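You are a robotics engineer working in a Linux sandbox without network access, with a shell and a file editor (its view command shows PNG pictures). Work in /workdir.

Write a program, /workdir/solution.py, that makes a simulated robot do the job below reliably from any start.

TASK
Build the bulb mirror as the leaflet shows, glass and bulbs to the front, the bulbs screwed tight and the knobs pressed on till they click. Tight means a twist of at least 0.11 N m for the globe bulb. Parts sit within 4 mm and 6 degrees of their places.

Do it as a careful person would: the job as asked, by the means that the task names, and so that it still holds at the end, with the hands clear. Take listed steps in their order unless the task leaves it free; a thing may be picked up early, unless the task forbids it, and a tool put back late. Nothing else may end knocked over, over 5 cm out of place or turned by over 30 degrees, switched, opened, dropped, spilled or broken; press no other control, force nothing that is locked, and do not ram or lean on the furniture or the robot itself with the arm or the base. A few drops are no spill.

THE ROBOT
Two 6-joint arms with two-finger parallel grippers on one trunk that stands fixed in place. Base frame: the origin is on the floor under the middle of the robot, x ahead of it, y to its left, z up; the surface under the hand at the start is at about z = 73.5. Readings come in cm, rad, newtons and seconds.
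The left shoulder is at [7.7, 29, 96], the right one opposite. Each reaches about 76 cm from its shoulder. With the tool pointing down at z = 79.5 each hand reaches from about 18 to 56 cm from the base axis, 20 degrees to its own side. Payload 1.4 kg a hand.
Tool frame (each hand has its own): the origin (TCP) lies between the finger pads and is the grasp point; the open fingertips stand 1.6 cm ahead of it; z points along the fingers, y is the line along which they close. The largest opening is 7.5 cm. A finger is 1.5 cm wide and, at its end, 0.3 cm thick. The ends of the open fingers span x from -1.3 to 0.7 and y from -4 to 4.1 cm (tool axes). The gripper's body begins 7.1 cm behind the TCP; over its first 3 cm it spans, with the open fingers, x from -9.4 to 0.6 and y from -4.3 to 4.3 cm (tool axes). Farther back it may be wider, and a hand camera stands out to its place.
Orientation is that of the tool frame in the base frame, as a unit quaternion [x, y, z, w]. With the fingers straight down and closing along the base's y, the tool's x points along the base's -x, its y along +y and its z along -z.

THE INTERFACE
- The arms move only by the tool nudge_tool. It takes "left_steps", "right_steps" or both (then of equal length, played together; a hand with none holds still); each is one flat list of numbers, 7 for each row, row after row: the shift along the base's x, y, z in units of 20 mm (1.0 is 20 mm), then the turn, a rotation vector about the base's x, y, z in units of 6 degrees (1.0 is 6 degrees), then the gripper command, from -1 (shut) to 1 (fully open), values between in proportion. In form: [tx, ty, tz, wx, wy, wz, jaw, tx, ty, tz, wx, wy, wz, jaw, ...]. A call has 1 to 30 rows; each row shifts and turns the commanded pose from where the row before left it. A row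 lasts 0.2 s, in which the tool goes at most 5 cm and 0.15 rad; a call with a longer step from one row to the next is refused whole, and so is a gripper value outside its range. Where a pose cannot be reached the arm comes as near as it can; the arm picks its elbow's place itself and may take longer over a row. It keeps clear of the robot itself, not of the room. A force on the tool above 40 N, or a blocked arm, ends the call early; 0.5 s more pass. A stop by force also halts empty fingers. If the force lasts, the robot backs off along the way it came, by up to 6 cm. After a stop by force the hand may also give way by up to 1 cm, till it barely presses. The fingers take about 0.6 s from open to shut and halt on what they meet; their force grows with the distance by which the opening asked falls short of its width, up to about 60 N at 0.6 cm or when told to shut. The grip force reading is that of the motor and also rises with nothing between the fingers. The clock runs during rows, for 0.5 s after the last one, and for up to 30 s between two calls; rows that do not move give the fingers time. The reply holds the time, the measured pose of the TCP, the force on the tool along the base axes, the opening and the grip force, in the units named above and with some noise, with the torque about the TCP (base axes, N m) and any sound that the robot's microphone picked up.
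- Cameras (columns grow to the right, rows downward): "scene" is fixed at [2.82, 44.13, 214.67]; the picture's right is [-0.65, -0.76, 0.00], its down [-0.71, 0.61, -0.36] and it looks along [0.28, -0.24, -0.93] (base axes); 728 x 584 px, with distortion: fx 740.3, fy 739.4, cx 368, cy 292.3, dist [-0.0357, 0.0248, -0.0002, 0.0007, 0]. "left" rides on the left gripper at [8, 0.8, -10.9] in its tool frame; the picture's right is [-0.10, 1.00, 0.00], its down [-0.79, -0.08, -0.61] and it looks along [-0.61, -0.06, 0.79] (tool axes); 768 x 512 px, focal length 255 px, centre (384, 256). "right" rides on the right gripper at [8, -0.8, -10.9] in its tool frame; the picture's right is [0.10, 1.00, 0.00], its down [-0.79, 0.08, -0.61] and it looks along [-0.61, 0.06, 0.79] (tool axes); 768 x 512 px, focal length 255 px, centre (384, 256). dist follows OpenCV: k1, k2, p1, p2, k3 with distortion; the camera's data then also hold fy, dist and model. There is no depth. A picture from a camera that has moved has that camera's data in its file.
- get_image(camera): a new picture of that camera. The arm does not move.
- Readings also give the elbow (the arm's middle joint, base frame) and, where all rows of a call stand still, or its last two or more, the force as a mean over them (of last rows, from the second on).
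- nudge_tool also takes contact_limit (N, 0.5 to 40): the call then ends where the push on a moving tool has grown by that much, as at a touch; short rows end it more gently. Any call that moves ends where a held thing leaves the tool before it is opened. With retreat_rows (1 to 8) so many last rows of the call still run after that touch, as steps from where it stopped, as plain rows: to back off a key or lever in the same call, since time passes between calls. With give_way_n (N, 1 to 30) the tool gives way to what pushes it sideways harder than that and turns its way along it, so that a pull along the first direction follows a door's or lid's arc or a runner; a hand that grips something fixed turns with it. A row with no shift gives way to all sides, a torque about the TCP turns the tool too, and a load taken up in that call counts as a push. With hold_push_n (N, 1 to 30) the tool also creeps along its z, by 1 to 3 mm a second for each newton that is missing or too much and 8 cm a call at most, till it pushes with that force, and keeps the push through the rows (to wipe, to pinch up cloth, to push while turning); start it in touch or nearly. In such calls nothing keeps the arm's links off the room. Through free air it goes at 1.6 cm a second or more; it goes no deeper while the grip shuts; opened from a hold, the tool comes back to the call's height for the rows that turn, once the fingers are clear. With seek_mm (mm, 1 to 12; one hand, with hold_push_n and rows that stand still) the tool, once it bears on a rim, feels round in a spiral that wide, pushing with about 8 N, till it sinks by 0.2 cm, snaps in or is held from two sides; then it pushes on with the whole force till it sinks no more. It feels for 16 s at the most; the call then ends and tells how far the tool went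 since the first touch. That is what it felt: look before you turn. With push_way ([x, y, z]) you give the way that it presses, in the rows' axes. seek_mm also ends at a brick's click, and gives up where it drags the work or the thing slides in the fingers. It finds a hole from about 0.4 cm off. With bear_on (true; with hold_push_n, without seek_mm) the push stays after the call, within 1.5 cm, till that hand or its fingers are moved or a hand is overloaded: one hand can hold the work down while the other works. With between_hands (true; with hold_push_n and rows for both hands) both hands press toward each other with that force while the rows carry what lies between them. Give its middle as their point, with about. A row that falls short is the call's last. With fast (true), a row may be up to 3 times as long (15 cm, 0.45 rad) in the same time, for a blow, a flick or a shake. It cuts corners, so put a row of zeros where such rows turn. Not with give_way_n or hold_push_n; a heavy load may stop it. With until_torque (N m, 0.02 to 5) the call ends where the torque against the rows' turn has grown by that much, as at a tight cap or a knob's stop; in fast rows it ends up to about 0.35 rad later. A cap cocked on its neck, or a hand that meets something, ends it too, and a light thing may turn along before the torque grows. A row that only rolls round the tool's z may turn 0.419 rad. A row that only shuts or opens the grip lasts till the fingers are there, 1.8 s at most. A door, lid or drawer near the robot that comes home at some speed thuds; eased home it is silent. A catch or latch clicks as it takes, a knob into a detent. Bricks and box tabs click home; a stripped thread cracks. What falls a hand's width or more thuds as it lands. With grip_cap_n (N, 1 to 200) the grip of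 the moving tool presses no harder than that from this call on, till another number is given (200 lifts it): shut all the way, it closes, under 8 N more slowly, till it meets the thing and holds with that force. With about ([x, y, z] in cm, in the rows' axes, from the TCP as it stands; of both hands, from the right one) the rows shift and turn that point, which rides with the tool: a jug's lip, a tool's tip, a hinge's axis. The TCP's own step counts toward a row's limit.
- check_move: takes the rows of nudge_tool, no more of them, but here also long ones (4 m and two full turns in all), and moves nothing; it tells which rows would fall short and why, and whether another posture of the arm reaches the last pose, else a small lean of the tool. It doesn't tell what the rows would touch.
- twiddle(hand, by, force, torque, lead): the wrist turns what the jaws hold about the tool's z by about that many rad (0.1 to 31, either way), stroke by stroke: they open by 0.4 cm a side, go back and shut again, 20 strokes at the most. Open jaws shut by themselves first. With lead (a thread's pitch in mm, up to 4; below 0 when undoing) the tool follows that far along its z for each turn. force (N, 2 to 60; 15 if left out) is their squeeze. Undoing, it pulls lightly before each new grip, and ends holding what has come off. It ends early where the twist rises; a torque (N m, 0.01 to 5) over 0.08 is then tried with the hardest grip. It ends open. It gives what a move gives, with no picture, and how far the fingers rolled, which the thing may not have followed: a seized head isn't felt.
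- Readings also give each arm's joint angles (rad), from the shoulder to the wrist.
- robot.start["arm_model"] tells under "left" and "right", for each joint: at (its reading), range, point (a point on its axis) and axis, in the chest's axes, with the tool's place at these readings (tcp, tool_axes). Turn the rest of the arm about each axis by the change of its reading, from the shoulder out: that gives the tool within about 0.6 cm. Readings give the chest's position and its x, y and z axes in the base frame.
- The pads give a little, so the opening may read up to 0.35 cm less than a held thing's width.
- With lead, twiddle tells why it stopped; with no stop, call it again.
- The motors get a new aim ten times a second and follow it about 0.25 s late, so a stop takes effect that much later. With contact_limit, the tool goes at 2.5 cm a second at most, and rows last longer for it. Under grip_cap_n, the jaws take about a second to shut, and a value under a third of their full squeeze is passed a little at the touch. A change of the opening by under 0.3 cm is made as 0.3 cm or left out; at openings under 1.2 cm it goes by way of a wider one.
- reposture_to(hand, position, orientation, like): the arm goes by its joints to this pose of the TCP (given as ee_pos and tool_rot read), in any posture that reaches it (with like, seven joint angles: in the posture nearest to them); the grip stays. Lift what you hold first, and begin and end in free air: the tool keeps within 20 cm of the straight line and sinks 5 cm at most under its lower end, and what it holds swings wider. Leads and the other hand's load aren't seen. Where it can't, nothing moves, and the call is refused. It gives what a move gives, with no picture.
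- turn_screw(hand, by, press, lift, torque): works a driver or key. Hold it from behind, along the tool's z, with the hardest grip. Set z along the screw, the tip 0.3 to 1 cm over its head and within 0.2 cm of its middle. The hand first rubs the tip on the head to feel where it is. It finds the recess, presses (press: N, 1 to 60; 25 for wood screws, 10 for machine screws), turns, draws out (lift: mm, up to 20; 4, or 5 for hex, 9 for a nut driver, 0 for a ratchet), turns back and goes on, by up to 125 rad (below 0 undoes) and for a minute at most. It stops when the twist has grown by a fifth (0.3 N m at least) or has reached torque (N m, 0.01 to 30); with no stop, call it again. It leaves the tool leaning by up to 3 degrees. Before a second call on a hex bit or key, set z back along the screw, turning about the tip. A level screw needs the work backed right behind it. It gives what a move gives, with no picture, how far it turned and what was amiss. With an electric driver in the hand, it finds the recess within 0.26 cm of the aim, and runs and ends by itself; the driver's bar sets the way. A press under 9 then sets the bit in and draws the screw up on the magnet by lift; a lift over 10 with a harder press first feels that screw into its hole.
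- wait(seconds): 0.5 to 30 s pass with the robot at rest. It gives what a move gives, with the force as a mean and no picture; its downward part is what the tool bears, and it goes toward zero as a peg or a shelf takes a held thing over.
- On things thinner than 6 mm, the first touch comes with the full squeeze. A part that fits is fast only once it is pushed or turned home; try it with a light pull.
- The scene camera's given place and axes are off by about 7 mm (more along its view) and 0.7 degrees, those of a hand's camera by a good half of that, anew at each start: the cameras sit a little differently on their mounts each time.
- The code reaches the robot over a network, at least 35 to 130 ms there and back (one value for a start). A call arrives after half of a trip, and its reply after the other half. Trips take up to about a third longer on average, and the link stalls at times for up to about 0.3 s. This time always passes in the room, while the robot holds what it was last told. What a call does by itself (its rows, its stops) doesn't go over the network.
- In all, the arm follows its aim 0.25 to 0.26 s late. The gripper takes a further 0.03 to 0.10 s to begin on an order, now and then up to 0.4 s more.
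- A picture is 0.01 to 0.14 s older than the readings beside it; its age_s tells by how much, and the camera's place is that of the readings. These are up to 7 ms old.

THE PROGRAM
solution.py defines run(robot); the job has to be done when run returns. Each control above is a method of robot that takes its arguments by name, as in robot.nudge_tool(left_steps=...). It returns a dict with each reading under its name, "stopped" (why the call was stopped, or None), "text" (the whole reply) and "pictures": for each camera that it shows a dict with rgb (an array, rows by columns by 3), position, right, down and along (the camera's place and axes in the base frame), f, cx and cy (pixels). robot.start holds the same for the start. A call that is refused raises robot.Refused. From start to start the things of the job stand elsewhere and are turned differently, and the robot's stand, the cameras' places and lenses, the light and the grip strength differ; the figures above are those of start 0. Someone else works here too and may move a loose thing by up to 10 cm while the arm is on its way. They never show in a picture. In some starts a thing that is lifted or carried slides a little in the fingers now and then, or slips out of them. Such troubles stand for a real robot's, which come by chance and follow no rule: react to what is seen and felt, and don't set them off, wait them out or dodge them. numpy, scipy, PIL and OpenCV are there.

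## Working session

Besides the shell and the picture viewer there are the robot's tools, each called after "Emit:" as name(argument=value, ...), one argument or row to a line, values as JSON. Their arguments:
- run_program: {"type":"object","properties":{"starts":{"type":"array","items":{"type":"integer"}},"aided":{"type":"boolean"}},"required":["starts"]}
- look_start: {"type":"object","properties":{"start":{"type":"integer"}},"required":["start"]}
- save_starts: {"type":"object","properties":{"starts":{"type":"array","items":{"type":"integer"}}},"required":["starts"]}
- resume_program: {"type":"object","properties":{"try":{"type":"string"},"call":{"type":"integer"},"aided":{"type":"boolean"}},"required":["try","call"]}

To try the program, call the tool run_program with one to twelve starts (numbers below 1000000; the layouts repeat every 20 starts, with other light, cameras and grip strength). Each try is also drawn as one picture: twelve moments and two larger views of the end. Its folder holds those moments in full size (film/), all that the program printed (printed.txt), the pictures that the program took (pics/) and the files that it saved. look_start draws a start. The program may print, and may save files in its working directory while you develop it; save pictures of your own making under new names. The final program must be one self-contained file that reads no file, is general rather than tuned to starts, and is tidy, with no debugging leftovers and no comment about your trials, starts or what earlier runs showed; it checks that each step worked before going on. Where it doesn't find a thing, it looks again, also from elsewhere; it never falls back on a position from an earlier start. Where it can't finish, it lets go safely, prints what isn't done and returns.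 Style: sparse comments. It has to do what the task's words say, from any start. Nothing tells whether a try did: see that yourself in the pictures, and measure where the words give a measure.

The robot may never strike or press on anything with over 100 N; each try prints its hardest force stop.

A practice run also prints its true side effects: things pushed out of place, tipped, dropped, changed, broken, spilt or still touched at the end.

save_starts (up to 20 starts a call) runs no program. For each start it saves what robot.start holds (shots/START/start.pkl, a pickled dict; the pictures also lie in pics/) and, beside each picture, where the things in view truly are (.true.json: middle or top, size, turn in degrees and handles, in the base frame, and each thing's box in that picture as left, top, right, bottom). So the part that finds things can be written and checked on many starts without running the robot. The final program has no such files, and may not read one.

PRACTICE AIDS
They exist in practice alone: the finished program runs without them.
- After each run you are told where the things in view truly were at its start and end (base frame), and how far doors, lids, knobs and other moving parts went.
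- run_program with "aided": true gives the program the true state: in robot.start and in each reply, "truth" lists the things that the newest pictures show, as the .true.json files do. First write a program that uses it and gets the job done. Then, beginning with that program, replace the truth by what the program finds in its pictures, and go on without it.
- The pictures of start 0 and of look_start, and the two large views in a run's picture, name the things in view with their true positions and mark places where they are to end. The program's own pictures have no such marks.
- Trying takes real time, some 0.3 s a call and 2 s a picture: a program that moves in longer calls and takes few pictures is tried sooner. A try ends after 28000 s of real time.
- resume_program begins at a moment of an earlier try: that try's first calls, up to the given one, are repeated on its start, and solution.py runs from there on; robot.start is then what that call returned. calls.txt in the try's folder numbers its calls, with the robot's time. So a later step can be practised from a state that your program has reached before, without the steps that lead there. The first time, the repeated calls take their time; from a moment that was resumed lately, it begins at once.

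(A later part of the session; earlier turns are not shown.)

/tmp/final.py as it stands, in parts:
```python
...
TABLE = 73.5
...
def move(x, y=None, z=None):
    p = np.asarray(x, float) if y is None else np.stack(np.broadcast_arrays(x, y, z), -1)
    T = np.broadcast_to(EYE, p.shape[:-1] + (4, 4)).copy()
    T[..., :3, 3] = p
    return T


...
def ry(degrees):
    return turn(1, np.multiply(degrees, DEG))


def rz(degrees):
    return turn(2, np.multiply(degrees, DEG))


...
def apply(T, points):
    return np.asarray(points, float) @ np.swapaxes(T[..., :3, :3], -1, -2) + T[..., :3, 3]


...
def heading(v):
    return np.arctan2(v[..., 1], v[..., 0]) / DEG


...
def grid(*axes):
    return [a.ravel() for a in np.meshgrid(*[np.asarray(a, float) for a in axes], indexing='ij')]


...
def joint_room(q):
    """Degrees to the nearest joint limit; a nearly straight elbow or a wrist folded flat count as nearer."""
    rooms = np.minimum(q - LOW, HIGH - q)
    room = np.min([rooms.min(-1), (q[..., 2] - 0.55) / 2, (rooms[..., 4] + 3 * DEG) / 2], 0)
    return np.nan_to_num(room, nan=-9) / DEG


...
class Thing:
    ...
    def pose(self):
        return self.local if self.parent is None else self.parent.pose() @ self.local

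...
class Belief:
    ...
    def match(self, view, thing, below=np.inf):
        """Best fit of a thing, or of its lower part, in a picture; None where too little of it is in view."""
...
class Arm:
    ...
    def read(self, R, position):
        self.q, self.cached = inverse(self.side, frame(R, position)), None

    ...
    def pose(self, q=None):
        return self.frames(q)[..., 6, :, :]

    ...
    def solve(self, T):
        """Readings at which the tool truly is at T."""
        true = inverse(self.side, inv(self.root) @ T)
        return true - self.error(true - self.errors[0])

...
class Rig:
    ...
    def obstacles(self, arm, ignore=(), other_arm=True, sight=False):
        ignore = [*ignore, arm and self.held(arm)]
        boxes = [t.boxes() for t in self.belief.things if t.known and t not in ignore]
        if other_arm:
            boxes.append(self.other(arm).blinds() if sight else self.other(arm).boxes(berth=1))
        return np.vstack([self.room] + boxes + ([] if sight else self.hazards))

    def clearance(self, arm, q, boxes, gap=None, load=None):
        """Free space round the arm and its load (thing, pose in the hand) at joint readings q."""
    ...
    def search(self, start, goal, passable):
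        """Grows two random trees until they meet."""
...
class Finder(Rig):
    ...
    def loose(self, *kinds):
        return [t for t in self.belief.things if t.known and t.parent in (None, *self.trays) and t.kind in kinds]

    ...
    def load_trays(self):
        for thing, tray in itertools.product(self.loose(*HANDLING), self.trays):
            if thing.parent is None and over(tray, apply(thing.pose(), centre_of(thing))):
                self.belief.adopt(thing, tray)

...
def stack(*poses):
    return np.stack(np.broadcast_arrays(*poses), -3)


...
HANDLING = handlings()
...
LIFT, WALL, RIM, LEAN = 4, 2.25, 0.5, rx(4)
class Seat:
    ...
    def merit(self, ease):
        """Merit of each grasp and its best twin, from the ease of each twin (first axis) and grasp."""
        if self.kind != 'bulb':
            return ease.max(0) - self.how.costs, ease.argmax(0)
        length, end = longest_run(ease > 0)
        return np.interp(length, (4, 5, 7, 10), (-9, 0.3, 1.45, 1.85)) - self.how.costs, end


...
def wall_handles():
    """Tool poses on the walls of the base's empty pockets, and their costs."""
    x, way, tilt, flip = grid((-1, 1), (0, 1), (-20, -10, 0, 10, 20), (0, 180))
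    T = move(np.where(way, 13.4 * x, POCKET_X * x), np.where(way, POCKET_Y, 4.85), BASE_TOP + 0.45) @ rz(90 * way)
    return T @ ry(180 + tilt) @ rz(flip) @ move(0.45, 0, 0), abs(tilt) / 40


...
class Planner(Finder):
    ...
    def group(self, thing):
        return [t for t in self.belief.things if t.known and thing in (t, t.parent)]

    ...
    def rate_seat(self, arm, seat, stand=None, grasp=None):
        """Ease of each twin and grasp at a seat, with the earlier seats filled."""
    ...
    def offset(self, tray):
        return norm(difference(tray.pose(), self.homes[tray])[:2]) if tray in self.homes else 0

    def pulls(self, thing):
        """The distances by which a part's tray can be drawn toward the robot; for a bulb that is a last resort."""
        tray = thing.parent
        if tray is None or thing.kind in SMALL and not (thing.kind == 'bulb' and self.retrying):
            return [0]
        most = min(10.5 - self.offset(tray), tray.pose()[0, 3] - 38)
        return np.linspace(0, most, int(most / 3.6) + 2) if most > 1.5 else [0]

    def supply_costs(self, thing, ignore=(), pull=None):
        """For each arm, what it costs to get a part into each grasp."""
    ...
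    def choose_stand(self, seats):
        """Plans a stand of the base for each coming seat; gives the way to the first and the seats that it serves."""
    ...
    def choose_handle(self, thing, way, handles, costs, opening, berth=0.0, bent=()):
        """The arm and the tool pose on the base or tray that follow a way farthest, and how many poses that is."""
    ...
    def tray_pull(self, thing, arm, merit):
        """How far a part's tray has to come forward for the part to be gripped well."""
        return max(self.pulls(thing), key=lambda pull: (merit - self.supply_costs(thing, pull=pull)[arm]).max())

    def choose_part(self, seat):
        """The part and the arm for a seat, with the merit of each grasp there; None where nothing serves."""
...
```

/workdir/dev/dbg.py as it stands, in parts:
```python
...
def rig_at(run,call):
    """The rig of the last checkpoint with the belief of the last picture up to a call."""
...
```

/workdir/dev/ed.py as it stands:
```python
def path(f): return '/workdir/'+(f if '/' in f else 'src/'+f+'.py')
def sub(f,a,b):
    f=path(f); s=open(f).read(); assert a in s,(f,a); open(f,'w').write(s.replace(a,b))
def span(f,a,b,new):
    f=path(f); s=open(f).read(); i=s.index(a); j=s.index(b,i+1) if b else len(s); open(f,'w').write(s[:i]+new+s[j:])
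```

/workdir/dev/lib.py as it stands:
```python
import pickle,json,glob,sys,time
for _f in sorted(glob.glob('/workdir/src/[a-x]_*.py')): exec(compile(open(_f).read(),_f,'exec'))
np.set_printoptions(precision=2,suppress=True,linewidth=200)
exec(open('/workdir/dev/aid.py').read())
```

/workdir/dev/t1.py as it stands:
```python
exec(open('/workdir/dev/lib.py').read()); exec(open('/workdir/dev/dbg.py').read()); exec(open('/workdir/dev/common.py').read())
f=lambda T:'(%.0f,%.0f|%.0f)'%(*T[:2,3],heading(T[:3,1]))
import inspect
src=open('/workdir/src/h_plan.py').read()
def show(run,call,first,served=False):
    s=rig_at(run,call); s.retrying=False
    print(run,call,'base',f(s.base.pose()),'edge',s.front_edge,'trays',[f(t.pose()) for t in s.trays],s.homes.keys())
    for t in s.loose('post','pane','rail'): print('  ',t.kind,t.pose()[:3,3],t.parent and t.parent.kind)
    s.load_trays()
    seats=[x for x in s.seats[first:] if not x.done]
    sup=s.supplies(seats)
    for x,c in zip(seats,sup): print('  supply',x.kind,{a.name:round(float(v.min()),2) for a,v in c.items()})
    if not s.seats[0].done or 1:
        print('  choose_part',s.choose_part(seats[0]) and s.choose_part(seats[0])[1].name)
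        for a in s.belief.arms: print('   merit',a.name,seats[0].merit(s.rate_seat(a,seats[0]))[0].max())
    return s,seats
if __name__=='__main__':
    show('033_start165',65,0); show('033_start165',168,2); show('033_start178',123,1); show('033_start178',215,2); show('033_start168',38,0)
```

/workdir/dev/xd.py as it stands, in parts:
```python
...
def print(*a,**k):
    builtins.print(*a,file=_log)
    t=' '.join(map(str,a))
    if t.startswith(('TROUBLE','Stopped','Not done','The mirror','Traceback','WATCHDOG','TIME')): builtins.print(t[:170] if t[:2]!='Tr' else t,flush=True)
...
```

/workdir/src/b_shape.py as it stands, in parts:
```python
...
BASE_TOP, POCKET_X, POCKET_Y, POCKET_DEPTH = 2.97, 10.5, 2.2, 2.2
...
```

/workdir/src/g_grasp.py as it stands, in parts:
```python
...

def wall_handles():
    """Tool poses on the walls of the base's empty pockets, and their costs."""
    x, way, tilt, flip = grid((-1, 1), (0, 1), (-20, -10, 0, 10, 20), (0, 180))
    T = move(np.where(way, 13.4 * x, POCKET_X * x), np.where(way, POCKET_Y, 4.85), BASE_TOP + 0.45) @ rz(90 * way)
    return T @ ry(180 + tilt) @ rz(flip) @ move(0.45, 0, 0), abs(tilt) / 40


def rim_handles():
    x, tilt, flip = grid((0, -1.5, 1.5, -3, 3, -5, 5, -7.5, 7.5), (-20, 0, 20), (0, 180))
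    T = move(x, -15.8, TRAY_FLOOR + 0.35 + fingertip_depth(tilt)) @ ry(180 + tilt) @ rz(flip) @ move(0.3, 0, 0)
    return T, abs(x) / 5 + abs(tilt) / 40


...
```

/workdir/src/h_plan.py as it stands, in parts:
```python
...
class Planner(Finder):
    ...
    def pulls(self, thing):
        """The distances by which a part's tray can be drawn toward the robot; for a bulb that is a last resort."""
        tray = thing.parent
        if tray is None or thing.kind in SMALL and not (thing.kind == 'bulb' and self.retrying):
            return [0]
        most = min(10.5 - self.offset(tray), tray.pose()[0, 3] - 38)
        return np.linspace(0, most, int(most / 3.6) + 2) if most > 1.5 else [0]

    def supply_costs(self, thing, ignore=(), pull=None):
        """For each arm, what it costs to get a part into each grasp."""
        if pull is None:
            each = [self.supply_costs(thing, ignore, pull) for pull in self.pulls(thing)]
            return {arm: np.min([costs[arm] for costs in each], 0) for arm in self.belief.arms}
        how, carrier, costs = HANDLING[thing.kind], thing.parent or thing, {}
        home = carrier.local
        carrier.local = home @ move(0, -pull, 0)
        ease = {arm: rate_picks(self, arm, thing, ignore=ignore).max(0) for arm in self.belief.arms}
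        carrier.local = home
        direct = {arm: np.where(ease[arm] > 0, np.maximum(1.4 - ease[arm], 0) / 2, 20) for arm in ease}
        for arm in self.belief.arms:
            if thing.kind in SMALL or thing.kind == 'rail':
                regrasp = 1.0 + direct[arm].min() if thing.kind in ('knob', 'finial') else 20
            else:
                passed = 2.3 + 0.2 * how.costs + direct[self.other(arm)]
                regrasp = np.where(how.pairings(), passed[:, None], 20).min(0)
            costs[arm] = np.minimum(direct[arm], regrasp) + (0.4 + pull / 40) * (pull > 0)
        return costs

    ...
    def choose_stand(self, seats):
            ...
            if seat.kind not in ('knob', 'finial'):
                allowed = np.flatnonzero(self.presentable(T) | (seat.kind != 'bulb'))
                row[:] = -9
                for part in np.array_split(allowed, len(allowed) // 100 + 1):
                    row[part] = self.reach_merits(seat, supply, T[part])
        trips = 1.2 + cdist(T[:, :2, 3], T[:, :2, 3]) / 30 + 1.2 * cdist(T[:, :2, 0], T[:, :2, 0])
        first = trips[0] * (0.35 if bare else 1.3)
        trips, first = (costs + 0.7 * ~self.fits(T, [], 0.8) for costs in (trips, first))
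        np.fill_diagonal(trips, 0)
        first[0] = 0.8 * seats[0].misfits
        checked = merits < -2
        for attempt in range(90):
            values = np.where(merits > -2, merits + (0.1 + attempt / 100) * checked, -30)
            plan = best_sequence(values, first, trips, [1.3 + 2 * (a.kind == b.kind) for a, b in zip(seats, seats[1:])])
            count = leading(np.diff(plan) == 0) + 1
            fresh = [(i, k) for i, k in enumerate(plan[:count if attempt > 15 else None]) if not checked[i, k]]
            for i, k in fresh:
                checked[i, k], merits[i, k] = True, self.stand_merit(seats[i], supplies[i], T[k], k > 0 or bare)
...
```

```bash
cd /workdir && cat > dev/t.py <<'E'
exec(open('/workdir/dev/ed.py').read())
sub('h_plan','''        np.fill_diagonal(trips, 0)
''','''        # With a post in it, the base can only be pushed, and from far away no hand gets behind it.
        x = T[:, 0, 3]
        trips += 6 * ((x[:, None] > 43) & (x[:, None] > x + 1.5))
        np.fill_diagonal(trips, 0)
''')
sub('h_plan','''        """The distances by which a part's tray can be drawn toward the robot; for a bulb that is a last resort."""''',
'''        """The distances by which a part's tray can be slid toward the robot; for a bulb that is a last resort."""''')
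sub('h_plan','''        return np.linspace(0, most, int(most / 3.6) + 2) if most > 1.5 else [0]
''','''        back = [-self.offset(tray) * share for share in (0.5, 1)] * (self.offset(tray) > 4)
        return [*(np.linspace(0, most, int(most / 3.6) + 2) if most > 1.5 else [0]), *back]
''')
sub('h_plan','''(0.4 + pull / 40) * (pull > 0)''','''(0.4 + abs(pull) / 40) * (pull != 0)''')
E
python dev/t.py; cat > dev/t2.py <<'E'
exec(open('/workdir/dev/t1.py').read().split("if __name__")[0])
import time
def tryit(s,seats):
    t0=time.time()
    try:
        way,served=s.choose_stand(seats); print('  ->',f(way[-1]),len(served),len(way),'%.0fs'%(time.time()-t0))
    except NoPlan as e: print('  ->',e,'%.0fs'%(time.time()-t0))
s=rig_at('033_start165',100); s.base.local=rig_at('033_start165',65).base.local; s.retrying=False; s.load_trays()
for t in s.loose('post'): print(t.pose()[:3,3],heading(t.pose()[:3,2]))
print(s.choose_part(s.seats[0]) is not None); tryit(s,s.seats)
s,seats=show('033_start178',123,1); tryit(s,seats)
E
time python dev/t2.py
```

```text
[28.8  27.29 75.47] -0.9974745663349516
[29.1  22.68 75.36] -1.3576544355982265
False
  -> (36,-7|-60) 3 17 4s
033_start178 123 base (46,17|29) edge 32.21406456074652 trays ['(49,-13|4)', '(40,51|5)'] dict_keys([<__main__.Thing object at 0x7f041297bec0>])
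   pane [ 60.47 -12.34  74.07] bulb tray
   rail [41.31 58.83 75.59] frame tray
   post [31.75 52.81 75.69] frame trayTraceback (most recent call last):
  File "/workdir/dev/t2.py", line 11, in <module>
    s,seats=show('033_start178',123,1); tryit(s,seats)
            ~~~~^^^^^^^^^^^^^^^^^^^^^^
  File "<string>", line 11, in show
  File "/workdir/src/h_plan.py", line 97, in supplies
    each = sorted((self.supply_costs(thing, gone) for thing in parts),
                  key=lambda cost: sum(c.mean() for c in cost.values()))
  File "/workdir/src/h_plan.py", line 97, in <genexpr>
    each = sorted((self.supply_costs(thing, gone) for thing in parts),
                   ~~~~~~~~~~~~~~~~~^^^^^^^^^^^^^
  File "/workdir/src/h_plan.py", line 75, in supply_costs
    each = [self.supply_costs(thing, ignore, pull) for pull in self.pulls(thing)]
                                                               ~~~~~~~~~~^^^^^^^
  File "/workdir/src/h_plan.py", line 69, in pulls
    back = [-self.offset(tray) * share for share in (0.5, 1)] * (self.offset(tray) > 4)
           ~~~~~~~~~~~~~~~~~~~~~~~~~~~~~~~~~~~~~~~~~~~~~~~~~~~^~~~~~~~~~~~~~~~~~~~~~~~~
TypeError: can't multiply sequence by non-int of type 'numpy.bool'

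real	0m4.379s
user	0m4.513s
sys	0m0.072s
```

```bash
cd /workdir && cat > dev/t.py <<'E'
exec(open('/workdir/dev/ed.py').read())
sub('h_plan','''        back = [-self.offset(tray) * share for share in (0.5, 1)] * (self.offset(tray) > 4)
''','''        back = [-self.offset(tray) * share for share in (0.5, 1) if self.offset(tray) > 4]
''')
span('g_grasp','def wall_handles():','def rim_handles','''def wall_handles():
    """Tool poses on the walls of the base's empty pockets, and their costs."""
    x, way, tilt, flip = grid((-1, 1), (0, 1), np.arange(-40, 41, 10), (0, 180))
    T = move(np.where(way, 13.4 * x, POCKET_X * x), np.where(way, POCKET_Y, 4.85), BASE_TOP + 0.45) @ rz(90 * way)
    extra = np.maximum(abs(tilt) - 20, 0)
    T = T @ move(np.sign(tilt) * extra / 35, 0, extra / 130) @ ry(180 + tilt) @ rz(flip) @ move(0.45, 0, 0)
    return T, abs(tilt) / 40 + extra / 8


''')
E
python dev/t.py; grep -n "POCKET_\|BASE_TOP" src/b_shape.py | head; cat > dev/t2.py <<'E'
exec(open('/workdir/dev/t1.py').read().split("if __name__")[0])
import time
def tryit(s,seats):
    t0=time.time()
    try:
        way,served=s.choose_stand(seats); print('  ->',f(way[-1]),len(served),len(way),'%.0fs'%(time.time()-t0)); return way
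    except NoPlan as e: print('  ->',e,'%.0fs'%(time.time()-t0))
H,c=wall_handles()
for h in H[[18,20,22,24,26,34]]:
    print(h[:3,3],h[:3,2],[apply(h,p).round(2) for p in ((-1.2,0,1.6),(0.3,0,1.6))])
s=rig_at('033_start178',123); s.load_trays(); s.retrying=False
ch=s.choose_part(s.seats[1]); print(ch and s.tray_pull(ch[0],ch[1],ch[2])); tryit(s,s.seats[1:])
s=rig_at('033_start168',38); s.load_trays(); s.retrying=False
for x in (59.7,62,64):
  s.base.local=move(x,1.4,TABLE)@rz(-93); s.base.known=True
  way=tryit(s,s.seats)
  if way is not None:
    arm,h,n=s.choose_handle(s.base,way,H,c,WALL+1.2); print(arm.name,h[:3,3],h[:3,2],n)
E
time python dev/t2.py
```

```text
95:BASE_TOP, POCKET_X, POCKET_Y, POCKET_DEPTH = 2.97, 10.5, 2.2, 2.2
117:    s.box((-14.5, -6, 0), (14.5, 6, BASE_TOP))
119:        s.outline(move(sign * POCKET_X, POCKET_Y, BASE_TOP - 0.14), 1.82, 1.52)
120:        s.cone(move(sign * SHAFT_X, SHAFT_Y, 0), 0.3, BASE_TOP, 0.3, SHAFT_TOP - 0.15, 0.3)
137:    for x, flip in itertools.product((-POCKET_X, POCKET_X), (0, 180)):
[-13.4    1.28   3.28] [ 0.    0.64 -0.77] [array([-13.4 ,   3.23,   2.83]), array([-13.4 ,   2.08,   1.87])]
[-13.4    1.52   3.27] [ 0.    0.5  -0.87] [array([-13.4 ,   3.36,   2.49]), array([-13.4 ,   2.06,   1.74])]
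[-13.4    1.78   3.27] [ 0.    0.34 -0.94] [array([-13.4 ,   3.45,   2.17]), array([-13.4 ,   2.04,   1.66])]
[-13.4    1.76   3.34] [ 0.    0.17 -0.98] [array([-13.4 ,   3.22,   1.97]), array([-13.4 ,   1.74,   1.71])]
[-13.4    1.75   3.42] [ 0.  0. -1.] [array([-13.4 ,   2.95,   1.82]), array([-13.4 ,   1.45,   1.82])]
[-13.4    2.43   3.86] [-0.   -0.64 -0.77] [array([-13.4 ,   2.32,   1.87]), array([-13.4 ,   1.17,   2.83])]
None
  -> (44,19|-60) 1 33 5s
  -> (39,2|-20) 3 31 1s
left [-13.4    1.52   3.27] [ 0.    0.5  -0.87] 31
  -> (39,2|-20) 3 34 1s
left [-13.4    1.52   3.27] [ 0.    0.5  -0.87] 34
  -> (39,2|-20) 3 37 1s
left [-13.4    1.28   3.28] [ 0.    0.64 -0.77] 37
real	0m9.653s
user	0m9.752s
sys	0m0.104s
```

```bash
cd /workdir && cat > dev/t2.py <<'E'
exec(open('/workdir/dev/t1.py').read().split("if __name__")[0])
how=HANDLING['post']
def desc(j):
    G=how.grasps[j]; return '%d:z%.0f app(%.1f,%.1f,%.1f) x(%.0f,%.0f,%.0f)'%(j,G[2,3],*G[:3,2],*G[:3,0])
def case(s,seat):
    L,R=s.belief.arms
    for t in s.loose('post','rail'): print(t.kind,t.pose()[:3,3],heading(t.pose()[:3,2 if t.kind=='post' else 0]).round())
    for t in s.loose('post'):
        print('pulls',s.pulls(t))
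        c=s.supply_costs(t)
        print(' L direct',[desc(j) for j in np.flatnonzero(c[L]<2.2)])
        print(' R',np.flatnonzero(c[R]<9))
    for a in (L,R):
        m=seat.merit(s.rate_seat(a,seat))[0]; print(a.name,'seat',[desc(j) if a is L else j for j in np.flatnonzero(m>-2)])
s=rig_at('033_start178',123); s.load_trays(); s.retrying=False; case(s,s.seats[1])
s=rig_at('033_start165',100); s.base.local=rig_at('033_start165',65).base.local; s.retrying=False; s.load_trays(); case(s,s.seats[0])
E
time python dev/t2.py
```

```text
rail [41.31 58.83 75.59] 5.0
post [31.75 52.81 75.69] 6.0
pulls [0, np.float64(-5.210462235211247), np.float64(-10.420924470422493)]
 L direct ['2:z8 app(0.0,0.9,0.5) x(0,1,-1)', '4:z8 app(0.0,0.9,0.3) x(0,0,-1)', '6:z8 app(0.0,1.0,0.2) x(0,0,-1)', '8:z8 app(0.0,1.0,0.0) x(0,0,-1)', '10:z8 app(0.0,1.0,-0.2) x(-0,-0,-1)', '17:z11 app(0.0,0.8,0.6) x(0,1,-1)', '18:z11 app(0.0,0.9,0.5) x(0,1,-1)', '19:z11 app(0.0,0.9,0.3) x(0,0,-1)', '21:z11 app(0.0,1.0,0.2) x(0,0,-1)', '23:z11 app(0.0,1.0,0.0) x(0,0,-1)', '77:z13 app(0.0,0.8,0.6) x(0,1,-1)', '78:z13 app(0.0,0.9,0.5) x(0,1,-1)', '79:z13 app(0.0,0.9,0.3) x(0,0,-1)', '81:z13 app(0.0,1.0,0.2) x(0,0,-1)', '83:z13 app(0.0,1.0,0.0) x(0,0,-1)']
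 R [35 37 39 41 43 50 52 54 56 58 62 63 64 65 66 67 68 69 70 71 72 73 74 75 76]
left seat ['12:z8 app(0.0,0.9,-0.3) x(-0,-0,-1)', '14:z8 app(0.0,0.9,-0.5) x(-0,-0,-1)', '25:z11 app(0.0,1.0,-0.2) x(-0,-0,-1)', '27:z11 app(0.0,0.9,-0.3) x(-0,-0,-1)', '29:z11 app(0.0,0.9,-0.5) x(-0,-0,-1)', '40:z11 app(1.0,0.0,-0.2) x(-0,0,-1)', '41:z11 app(1.0,0.0,-0.2) x(0,0,1)', '42:z11 app(0.9,0.0,-0.3) x(-0,0,-1)', '43:z11 app(0.9,0.0,-0.3) x(0,0,1)', '44:z11 app(0.9,0.0,-0.5) x(-0,0,-1)', '45:z11 app(0.9,0.0,-0.5) x(0,0,1)', '46:z11 app(0.8,0.0,-0.6) x(1,0,1)', '85:z13 app(0.0,1.0,-0.2) x(-0,-0,-1)', '87:z13 app(0.0,0.9,-0.3) x(-0,-0,-1)', '89:z13 app(0.0,0.9,-0.5) x(-0,-0,-1)']
right seat [np.int64(12), np.int64(25), np.int64(27), np.int64(83), np.int64(85), np.int64(87)]
rail [39.83 35.02 75.46] -1.0
post [28.8  27.29 75.47] -1.0
post [29.1  22.68 75.36] -1.0
pulls [0]
 L direct ['4:z8 app(0.0,0.9,0.3) x(0,0,-1)', '6:z8 app(0.0,1.0,0.2) x(0,0,-1)', '8:z8 app(0.0,1.0,0.0) x(0,0,-1)', '19:z11 app(0.0,0.9,0.3) x(0,0,-1)', '21:z11 app(0.0,1.0,0.2) x(0,0,-1)', '23:z11 app(0.0,1.0,0.0) x(0,0,-1)', '79:z13 app(0.0,0.9,0.3) x(0,0,-1)', '81:z13 app(0.0,1.0,0.2) x(0,0,-1)', '83:z13 app(0.0,1.0,0.0) x(0,0,-1)']
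 R [35 37 39 41 43 50 52 54 56 58 62 63 64 65 66 67 68 69 70 71 72 73 74 75 76]
pulls [0]
 L direct ['4:z8 app(0.0,0.9,0.3) x(0,0,-1)', '6:z8 app(0.0,1.0,0.2) x(0,0,-1)', '8:z8 app(0.0,1.0,0.0) x(0,0,-1)', '19:z11 app(0.0,0.9,0.3) x(0,0,-1)', '21:z11 app(0.0,1.0,0.2) x(0,0,-1)', '23:z11 app(0.0,1.0,0.0) x(0,0,-1)', '79:z13 app(0.0,0.9,0.3) x(0,0,-1)', '81:z13 app(0.0,1.0,0.2) x(0,0,-1)', '83:z13 app(0.0,1.0,0.0) x(0,0,-1)']
 R [35 37 39 41 43 50 52 54 56 58 62 63 64 65 66 67 68 69 70 71 72 73 74 75 76]
left seat ['12:z8 app(0.0,0.9,-0.3) x(-0,-0,-1)', '14:z8 app(0.0,0.9,-0.5) x(-0,-0,-1)', '25:z11 app(0.0,1.0,-0.2) x(-0,-0,-1)', '27:z11 app(0.0,0.9,-0.3) x(-0,-0,-1)', '29:z11 app(0.0,0.9,-0.5) x(-0,-0,-1)', '42:z11 app(0.9,0.0,-0.3) x(-0,0,-1)', '44:z11 app(0.9,0.0,-0.5) x(-0,0,-1)', '85:z13 app(0.0,1.0,-0.2) x(-0,-0,-1)', '87:z13 app(0.0,0.9,-0.3) x(-0,-0,-1)', '89:z13 app(0.0,0.9,-0.5) x(-0,-0,-1)']
right seat [np.int64(12), np.int64(25), np.int64(27), np.int64(59), np.int64(85), np.int64(87)]
real	0m0.604s
user	0m0.780s
sys	0m0.024s
```

```bash
cd /workdir && cat > dev/t2.py <<'E'
exec(open('/workdir/dev/t1.py').read().split("if __name__")[0])
how=HANDLING['post']
def case(s):
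    L,R=s.belief.arms
    for t in s.loose('post'):
        T=t.pose()@how.grasps[[10,12,23,25,27,83,85]]
        poses=stack(T,T@move(0,0,-2),T@move(0,0,-4),move(Z*LIFT)@T)
        print('room',joint_room(L.solve(poses)).min(-1))
        boxes=np.vstack([s.obstacles(L,[t],other_arm=False),t.boxes()])
        for w in (2,0.9,0.6):
            print(w,s.clearance(L,L.solve(poses).reshape(-1,6),boxes,3.6+w).reshape(-1,4).min(1))
        print('own',s.clearance(L,L.solve(poses).reshape(-1,6),t.boxes(),3.6+0.9).reshape(-1,4).min(1))
s=rig_at('033_start178',123); s.load_trays(); s.retrying=False; case(s)
s=rig_at('033_start165',100); s.base.local=rig_at('033_start165',65).base.local; s.retrying=False; s.load_trays(); case(s)
E
time python dev/t2.py
```

```text
room [  10.68 -515.66   17.1     2.8  -515.66   10.94 -515.66]
2 [-0.33 -9.   -0.28 -0.33 -9.   -0.33 -9.  ]
0.9 [ 0.09 -9.    0.27  0.05 -9.    0.22 -9.  ]
0.6 [ 0.24 -9.    0.3   0.2  -9.    0.3  -9.  ]
own [ 0.45 -9.    0.45  0.45 -9.    0.45 -9.  ]
room [28.1  13.18 34.63 24.65  8.54 30.7  20.18]
2 [-0.54 -0.84 -0.53 -0.53 -0.7  -0.52 -0.51]
0.9 [-0.17 -0.49  0.02 -0.15 -0.21  0.03 -0.14]
0.6 [-0.02 -0.37  0.17 -0.   -0.2   0.18  0.01]
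own [0.45 0.45 0.45 0.45 0.45 0.45 0.45]
room [27.35 12.16 33.34 23.78  7.25 29.35 19.12]
2 [-0.54 -0.71 -0.53 -0.53 -0.7  -0.51 -0.51]
0.9 [-0.16 -0.22  0.02 -0.15 -0.21  0.04 -0.14]
0.6 [-0.01 -0.21  0.17 -0.   -0.2   0.19  0.01]
own [0.45 0.45 0.45 0.45 0.45 0.45 0.45]
real	0m0.422s
user	0m0.565s
sys	0m0.052s
```

```bash
cd /workdir && awk '/SEAT 2 pane/,/SEAT 3/' runs/033_start176/log.txt | grep -v "^reach\|^haul" | cut -c1-150 | head -90
```

```text
SEAT 2 pane right
  look 123 r bu0.76/2/2 bu0.67/2/1 bu0.51/2/1 bu0.80/1/0 bu0.70/1/1 bu0.94/1/1 po0.81/2/0 bu0.72/0/1 ba0.85/2/0 kn0.82/1/1 kn0.87/1/1 po0.66/1/0 pa0.8
  look 125 r bu0.50/1/1 po0.80/1/0 bu0.74/1/0 bu0.66/1/0 ba0.88/1/0 bu0.94/1/1 bu0.80/0/0 bu0.69/1/0 bu0.56/0/1 kn0.84/0/0 kn0.94/0/1 po0.66/0/0 pa0.7
grasp pane 127 [-0.1  -0.1   0.06] [ 0.07 -0.03  0.18]
  look 130 r po0.78/1/1 bu0.49/1/1 bu0.72/1/0 bu0.72/1/0 bu0.75/0/0 ba0.92/0/0 bu0.67/1/0 kn0.78/0/0 po0.75/0/0 pa0.65/1/10
checkpoint fetched 130 t 271.4
  look 132 r ba0.88/1/2 po0.78/1/0 fr0.78/1/0 pa0.69/0/5
  look 135 l po0.73/1/1 ba0.79/2/1 po0.77/2/1 fr0.78/1/0 ra0.76/3/0 pa0.91/2/2
seen 135 d [ 0.36  0.24 17.23] [ 0.5 -0.6  0. ] sd [0.4 0.7 0.5] F [-0.55  1.48 -0.4 ] gap 0.34
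  look 138 l po0.70/2/2 ba0.89/2/1 po0.66/1/0 bu0.80/0/0 bu0.73/1/0 bu0.53/1/0 kn0.86/1/0 bu0.86/0/0 kn0.84/0/0 bu0.58/0/0 pa0.67/4/1
seen 138 d [ 0.42  0.03 17.29] [ 0.2 -0.8  0.4] sd [0.4 0.4 0.4] F [-0.23  0.89 -0.8 ] gap 0.34
  look 140 r ba0.88/1/1 po0.80/0/0 fi0.72/0/0 fr0.76/1/0 pa0.73/0/2
  look 141 l ba0.88/0/0 po0.66/1/0 po0.71/1/0 bu0.56/1/0 kn0.86/1/0 bu0.72/0/0 kn0.84/0/0 bu0.70/0/0 bu0.86/0/0 bu0.58/0/0 pa0.74/1/1
near 142 d [-0.1  -0.09 16.31] [-0.1  0.2 -0.2] sd [0.6 0.6 0.5] F [-0.97  2.37  1.8 ] gap 0.34
near 143 d [-0.19 -0.2  16.32] [-0.2  0.2  0.1] sd [0.7 0.7 0.8] F [ 1.15 -1.46 -3.5 ] gap 0.34
near 144 d [ 0.01  0.02 16.35] [0.1 0.2 0.2] sd [0.7 0.8 0.8] F [-0.66 -1.42 -2.6 ] gap 0.34
checkpoint lined up 144 t 307.2
press 145 d [ 0.05 -0.02 15.97] [-0.2 -0.   0.1] sd [0.7 0.8 0.6] F [-0.75  1.48  0.8 ] gap 0.34 1.8
press 146 d [ 0.05 -0.01 15.92] [0.2 0.3 0.1] sd [0.7 0.8 0.7] F [-1.32  0.66  5.7 ] gap 0.34 6.7
wriggled 148 d [-0.39  1.89 16.12] [ 2.8  0.5 -0.6] sd [1.1 1.4 1.1] F [-0.45  1.69 -0.7 ] gap 0.34
  look 149 r ba0.88/1/2 fr0.80/1/0 pa0.76/1/10
  look 150 l ba0.91/0/0 po0.66/0/0 po0.39/2/0 bu0.60/1/0 kn0.85/1/0 bu0.78/0/0 kn0.83/0/0 bu0.69/1/0 bu0.82/0/0 bu0.56/0/0 pa0.61/1/2
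press 151 d [ 0.02  0.87 15.96] [ 1.6 -0.1 -0. ] sd [1.  0.9 0.8] F [-1.19  2.76  3.4 ] gap 0.34 4.4
press 152 d [-0.29  0.68 15.83] [1.3 0.6 0.1] sd [1.  1.  0.9] F [0.98 0.63 4.  ] gap 0.34 5.0
wriggled 154 d [ 0.1   0.83 16.16] [ 1.4 -0.   0. ] sd [1.2 1.3 1.1] F [-1.48  2.66  0.  ] gap 0.34
  look 155 r ba0.87/1/2 fr0.81/1/0 pa0.78/0/10
  look 156 l ba0.90/0/0 po0.66/0/0 po0.57/2/0 bu0.60/1/0 kn0.83/0/0 bu0.73/0/0 kn0.81/0/0 bu0.69/1/0 bu0.82/0/0 bu0.59/0/0 pa0.66/2/2
press 157 d [ 0.48  0.51 15.84] [ 0.9 -1.  -0.3] sd [0.8 0.7 0.7] F [ 0.68  0.52 -1.4 ] gap 0.34 -0.4
press 158 d [-0.15  0.44 15.68] [ 0.8  0.4 -0.2] sd [0.8 0.8 0.8] F [-1.24  1.36  5.6 ] gap 0.34 6.6
wriggled 160 d [ 0.81  1.51 15.36] [ 2.3 -1.6 -0.6] sd [1.2 1.3 1.1] F [ 0.67 -2.28 -3.  ] gap 0.34
  look 161 r ba0.89/0/2 fr0.81/1/0 pa0.79/1/10
  look 162 l ba0.87/1/0 po0.65/2/0 po0.60/2/0 bu0.67/1/0 kn0.83/0/0 bu0.66/0/0 kn0.74/0/0 bu0.66/0/0 bu0.80/0/0 bu0.57/0/0 pa0.66/2/2
press 163 d [ 0.24  0.62 15.09] [ 1.1 -0.7  0.2] sd [1.  0.8 0.8] F [-0.95  1.67  0.8 ] gap 0.34 1.8
press 164 d [-0.15  0.59 12.61] [1.  0.5 0.1] sd [1.1 1.1 1. ] F [-0.1  3.3 -0.4] gap 0.34 0.6
press 165 d [-0.15  0.56 10.35] [ 0.8  0.4 -0. ] sd [1.1 1.2 1. ] F [-1.19  2.96  0.  ] gap 0.34 1.0
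press 166 d [-0.1   0.55  7.95] [0.9 0.3 0.1] sd [1.2 1.3 1.1] F [ 0.97  4.03 -0.9 ] gap 0.34 0.1
press 167 d [-0.05  0.56  5.45] [1.2 0.1 0.1] sd [1.2 1.3 1.1] F [0.62 2.72 0.3 ] gap 0.34 1.3
press 168 d [0.03 0.61 2.99] [ 1.  -0.3 -0.1] sd [1.2 1.4 1.1] F [3.89 0.52 0.  ] gap 0.34 1.0
press 169 d [0.08 0.59 0.52] [ 1.  -0.2  0.3] sd [1.3 1.4 1.1] F [2.26 1.27 0.1 ] gap 0.34 1.1
press 170 d [0.1  0.55 0.25] [ 1.  -0.2  0.2] sd [1.3 1.4 1.1] F [1.04 5.03 0.9 ] gap 0.36 1.9
press 171 d [0.12 0.53 0.05] [ 0.8 -0.   0.1] sd [1.3 1.4 1.1] F [4.22 2.53 6.2 ] gap 0.36 7.2
wriggled 173 d [0.56 1.12 0.43] [ 2.2 -1.2  0.2] sd [1.3 1.5 1.1] F [-0.9   0.07 -1.8 ] gap 0.34
  look 174 r po0.10/1/4 po0.71/2/1 fr0.75/1/1 ra0.83/2/0 ba0.76/2/0 pa0.72/0/11
  look 175 l ba0.89/0/0 po0.23/0/0 po0.52/2/0 bu0.63/1/0 kn0.81/1/0 bu0.60/0/0 kn0.79/0/0 bu0.68/0/0 bu0.84/1/0 bu0.49/0/0
press 176 d [0.12 1.27 0.31] [ 2.1 -0.2 -0.2] sd [2.4 1.1 2.1] F [ 0.38  0.71 -0.2 ] gap 0.34 0.8
press 177 d [0.1  1.12 0.14] [ 1.8 -0.  -0.3] sd [2.4 1.2 2.1] F [1.96 1.46 3.9 ] gap 0.34 4.9
  look 179 l bu0.62/0/0 kn0.80/1/0 ba0.89/0/1 bu0.61/0/0 kn0.77/0/0 bu0.66/0/0 bu0.83/0/0 po0.33/3/0 po0.66/3/2 bu0.46/0/0
pressed 179 d [0.31 1.22 0.11] [2.  0.  0.1] sd [6.1 2.2 4. ] F [1.16 1.14 0.9 ] gap 0.34
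  look 183 r ba0.85/0/2 fi0.78/0/1 po0.60/1/4 po0.83/1/1 fr0.70/1/0 pa0.56/2/3
left 183 d [-0.07  0.06  0.  ] [-0.8  0.1  0.7] sd [0.4 0.6 1.8] F [-0.1  0.1 -0.6] gap 1.35 0.0
checkpoint done 183 t 370.1
STAND [35.07 -1.1 ] -1.9577746282144672 1
SEAT 3 rail left
```

```bash
cd /workdir && python - <<'E'
import glob,re
import numpy as np
for f in sorted(glob.glob('runs/03[0-3]*/log.txt')+glob.glob('runs/02[89]*/log.txt')):
    t=open(f).read()
    m=re.search(r'SEAT 2 pane(.*?)(SEAT 3|$)',t,re.S)
    if not m: continue
    out=[]
    for l in m.group(1).split('\n'):
        k=re.match(r'(press|wriggled|pressed|left) (\d+) d \[(.*?)\] \[(.*?)\]',l)
        if k:
            d=np.array(k.group(3).split(),float); r=np.array(k.group(4).split(),float)
            out.append((k.group(1),d,r))
    ins=[(abs(d[1]),d[2]) for k,d,r in out if k=='press' and d[2]<13.5]
    if ins: print(f[5:17],'n',len(ins),'max y inside %.2f at %.1f'%max(ins),'wr',[(float(d[1]),float(d[2])) for k,d,r in out if k=='wriggled'],[(k,float(d[1]),float(r[0])) for k,d,r in out if k in('pressed','left')])
E
```

```text
028_start60/ n 9 max y inside 0.14 at 2.6 wr [] [('pressed', 0.06, -0.1), ('left', 0.0, -0.2)]
028_start62/ n 8 max y inside 0.09 at 0.5 wr [] [('pressed', -0.05, 0.2), ('left', 0.04, -0.1)]
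028_start63/ n 9 max y inside 0.19 at 7.5 wr [] [('pressed', -0.04, -0.1), ('left', 0.05, -0.1)]
028_start64/ n 9 max y inside 0.15 at 7.6 wr [] [('pressed', -0.0, 0.2), ('left', 0.06, -0.1)]
028_start65/ n 9 max y inside 0.08 at 4.5 wr [] [('pressed', -0.09, -0.2), ('left', 0.04, 0.1)]
028_start67/ n 9 max y inside 0.07 at 7.6 wr [] [('pressed', -0.0, 0.1), ('left', 0.06, 0.1)]
028_start69/ n 11 max y inside 0.10 at 4.8 wr [] [('pressed', -0.1, 0.2), ('left', 0.01, -0.1)]
028_start70/ n 10 max y inside 0.06 at 5.2 wr [] [('pressed', -0.04, 0.0), ('left', 0.1, 0.2)]
028_start72/ n 9 max y inside 0.06 at -0.1 wr [] [('pressed', 0.03, 0.4), ('left', 0.04, -0.1)]
028_start73/ n 9 max y inside 0.12 at 0.5 wr [] [('pressed', -0.19, -0.5), ('left', 0.06, 0.3)]
028_start76/ n 10 max y inside 0.14 at -0.0 wr [] [('pressed', 0.04, 0.0), ('left', -0.03, -0.1)]
029_start85/ n 8 max y inside 0.06 at 7.4 wr [(-0.16, 0.03)] [('pressed', -0.18, -0.4), ('left', 0.01, 0.0)]
029_start87/ n 9 max y inside 0.12 at 0.2 wr [(-0.29, 0.26)] [('pressed', -0.15, -0.0), ('left', -0.01, -0.0)]
029_start90/ n 8 max y inside 0.09 at 0.0 wr [(0.0, 0.0)] [('pressed', -0.11, -0.3)]
029_start91/ n 9 max y inside 0.14 at 9.8 wr [(0.0, -0.14)] [('pressed', 0.03, -0.0), ('left', 0.02, 0.2)]
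029_start94/ n 1 max y inside 0.14 at 12.6 wr [(0.14, 15.83), (0.03, 15.5), (0.61, 15.22), (0.05, 14.98), (0.54, 12.86)] [('pressed', 0.53, 1.1), ('pressed', -0.07, -0.7)]
029_start95/ n 8 max y inside 0.15 at 12.4 wr [(-0.09, -0.06)] [('pressed', -0.04, -0.1), ('left', -0.02, -0.0)]
029_start97/ n 9 max y inside 0.17 at 0.1 wr [(0.3, 16.25), (-0.23, -0.06)] [('pressed', -0.17, -0.3), ('left', -0.01, -0.0)]
029_start98/ n 16 max y inside 0.17 at 9.7 wr [(-0.15, 15.38), (-0.1, 2.38), (-0.14, 2.05), (-0.03, 1.94), (-0.17, 1.67), (-0.07, 0.17)] [('pressed', -0.1, -0.4), ('pressed', 0.11, 0.7), ('left', -0.0, -0.3)]
029_start99/ n 7 max y inside 0.23 at 7.1 wr [(-0.26, 15.75), (0.33, 14.84), (0.38, -0.05)] [('pressed', 0.07, -0.3), ('left', 0.04, 0.0)]
030_start100 n 9 max y inside 0.07 at 9.9 wr [(-0.22, 0.08)] [('pressed', -0.11, -0.1), ('left', -0.03, 0.0)]
030_start101 n 10 max y inside 0.10 at -0.2 wr [(-0.02, 0.02)] [('pressed', 0.07, 0.4), ('left', -0.06, 0.7)]
030_start104 n 8 max y inside 0.18 at 0.1 wr [(-0.07, 0.14)] [('pressed', -0.08, -0.2), ('left', 0.02, -0.0)]
030_start111 n 9 max y inside 0.07 at 9.8 wr [(0.1, -0.03)] [('pressed', -0.01, -0.0), ('left', 0.05, 0.0)]
030_start113 n 9 max y inside 0.07 at 0.5 wr [(-0.03, 0.01)] [('pressed', -0.03, 0.0), ('left', 0.0, -0.2)]
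030_start114 n 8 max y inside 0.22 at 12.4 wr [(-0.02, 0.08)] [('pressed', -0.07, -0.1), ('left', 0.01, 0.4)]
030_start115 n 8 max y inside 0.14 at 7.4 wr [(0.02, -0.06)] [('pressed', 0.01, 0.1), ('left', 0.0, 0.0)]
030_start117 n 8 max y inside 0.17 at 12.0 wr [(1.25, 16.5), (0.0, 16.26), (-0.04, 15.87), (0.14, 15.62), (-0.29, 15.7), (0.82, 16.05), (-0.59, 15.97), (1.21, 16.13), (0.93, 16.06), (0.81, 15.01), (-0.08, 16.04), (0.05, 14.76), (0.24, -0.04)] [('pressed', -0.32, -0.6), ('pressed', 0.73, 1.1), ('pressed', 0.01, -0.3), ('left', 0.07, -0.1)]
030_start118 n 9 max y inside 0.10 at -0.2 wr [(0.04, -0.13)] [('pressed', 0.05, 0.2), ('left', -0.02, 0.6)]
030_start119 n 8 max y inside 0.05 at 7.5 wr [(-0.14, 0.19)] [('pressed', -0.06, 0.1), ('left', -0.04, 0.1)]
031_start121 n 9 max y inside 0.17 at 0.2 wr [(0.22, -0.18)] [('pressed', 0.09, -0.3), ('left', 0.01, -0.1)]
031_start122 n 9 max y inside 0.11 at 2.4 wr [(0.33, -0.06)] [('pressed', 0.22, 0.4), ('left', 0.01, -0.1)]
031_start123 n 11 max y inside 0.12 at 0.1 wr [(0.94, 15.47), (1.43, 15.83), (0.62, 15.79), (0.49, 15.87), (1.67, 15.74), (-0.05, 0.28)] [('pressed', 1.68, 2.5), ('pressed', 0.06, -0.0), ('left', 0.04, -0.1)]
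031_start125 n 9 max y inside 0.08 at 2.6 wr [(-0.04, -0.08)] [('pressed', -0.05, 0.0), ('left', 0.06, -0.3)]
031_start126 n 8 max y inside 0.16 at 4.8 wr [(0.15, 0.04)] [('pressed', 0.02, 0.2), ('left', 0.02, -0.1)]
031_start127 n 9 max y inside 0.12 at 5.1 wr [(-0.13, -0.11)] [('pressed', 0.02, 0.4), ('left', -0.04, -0.3)]
031_start128 n 20 max y inside 0.88 at 1.4 wr [(0.39, 15.57), (1.08, 2.14), (0.92, 1.75), (0.89, 1.36), (0.85, 1.22), (0.18, 0.17)] [('pressed', 0.7, 1.6), ('pressed', 0.12, 0.3), ('left', -0.0, 0.1)]
031_start129 n 8 max y inside 0.09 at 0.2 wr [(0.29, 0.25)] [('pressed', 0.07, 0.1), ('left', -0.06, -0.0)]
031_start130 n 9 max y inside 0.12 at 0.1 wr [(0.2, 0.11)] [('pressed', 0.04, 0.0), ('left', 0.06, 0.1)]
031_start132 n 9 max y inside 0.17 at 4.8 wr [(-0.18, 0.04)] [('pressed', -0.11, -0.2), ('left', 0.03, -0.1)]
031_start136 n 9 max y inside 0.13 at -0.2 wr [(0.46, 16.17), (-1.16, 15.58), (-0.79, 15.48), (-1.14, 15.45), (-0.48, 15.66), (0.04, -0.09)] [('pressed', -0.53, -1.1), ('pressed', 0.03, 0.0), ('left', 0.03, -0.1)]
031_start138 n 9 max y inside 0.14 at 5.0 wr [(-0.08, 0.0)] [('pressed', -0.06, -0.1), ('left', 0.05, 0.0)]
033_start147 n 10 max y inside 0.11 at 0.0 wr [(0.04, -0.45)] [('pressed', 0.1, -0.1), ('left', -0.02, -0.2)]
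033_start151 n 8 max y inside 0.14 at 9.9 wr [(0.18, 0.31)] [('pressed', 0.02, -0.5), ('left', -0.07, 0.0)]
033_start161 n 8 max y inside 0.12 at -0.0 wr [(0.09, -0.06)] [('pressed', 0.07, 0.1), ('left', 0.01, -0.2)]
033_start162 n 8 max y inside 0.10 at 2.5 wr [(-0.02, 0.15)] [('pressed', 0.02, 0.2), ('left', 0.01, -0.2)]
033_start163 n 8 max y inside 0.09 at 2.4 wr [(0.3, 0.13)] [('pressed', 0.12, -0.2), ('left', 0.02, -0.4)]
033_start167 n 9 max y inside 0.05 at 7.6 wr [(-0.01, -0.16)] [('pressed', 0.05, -0.1), ('left', -0.01, 0.1)]
033_start171 n 8 max y inside 0.10 at 9.8 wr [(-0.21, -0.07)] [('pressed', -0.23, -0.1)]
033_start172 n 9 max y inside 0.11 at 4.7 wr [(-0.1, -0.08)] [('pressed', -0.01, -0.3), ('left', 0.12, -0.1)]
033_start176 n 10 max y inside 1.27 at 0.3 wr [(1.89, 16.12), (0.83, 16.16), (1.51, 15.36), (1.12, 0.43)] [('pressed', 1.22, 2.0), ('left', 0.06, -0.8)]
```

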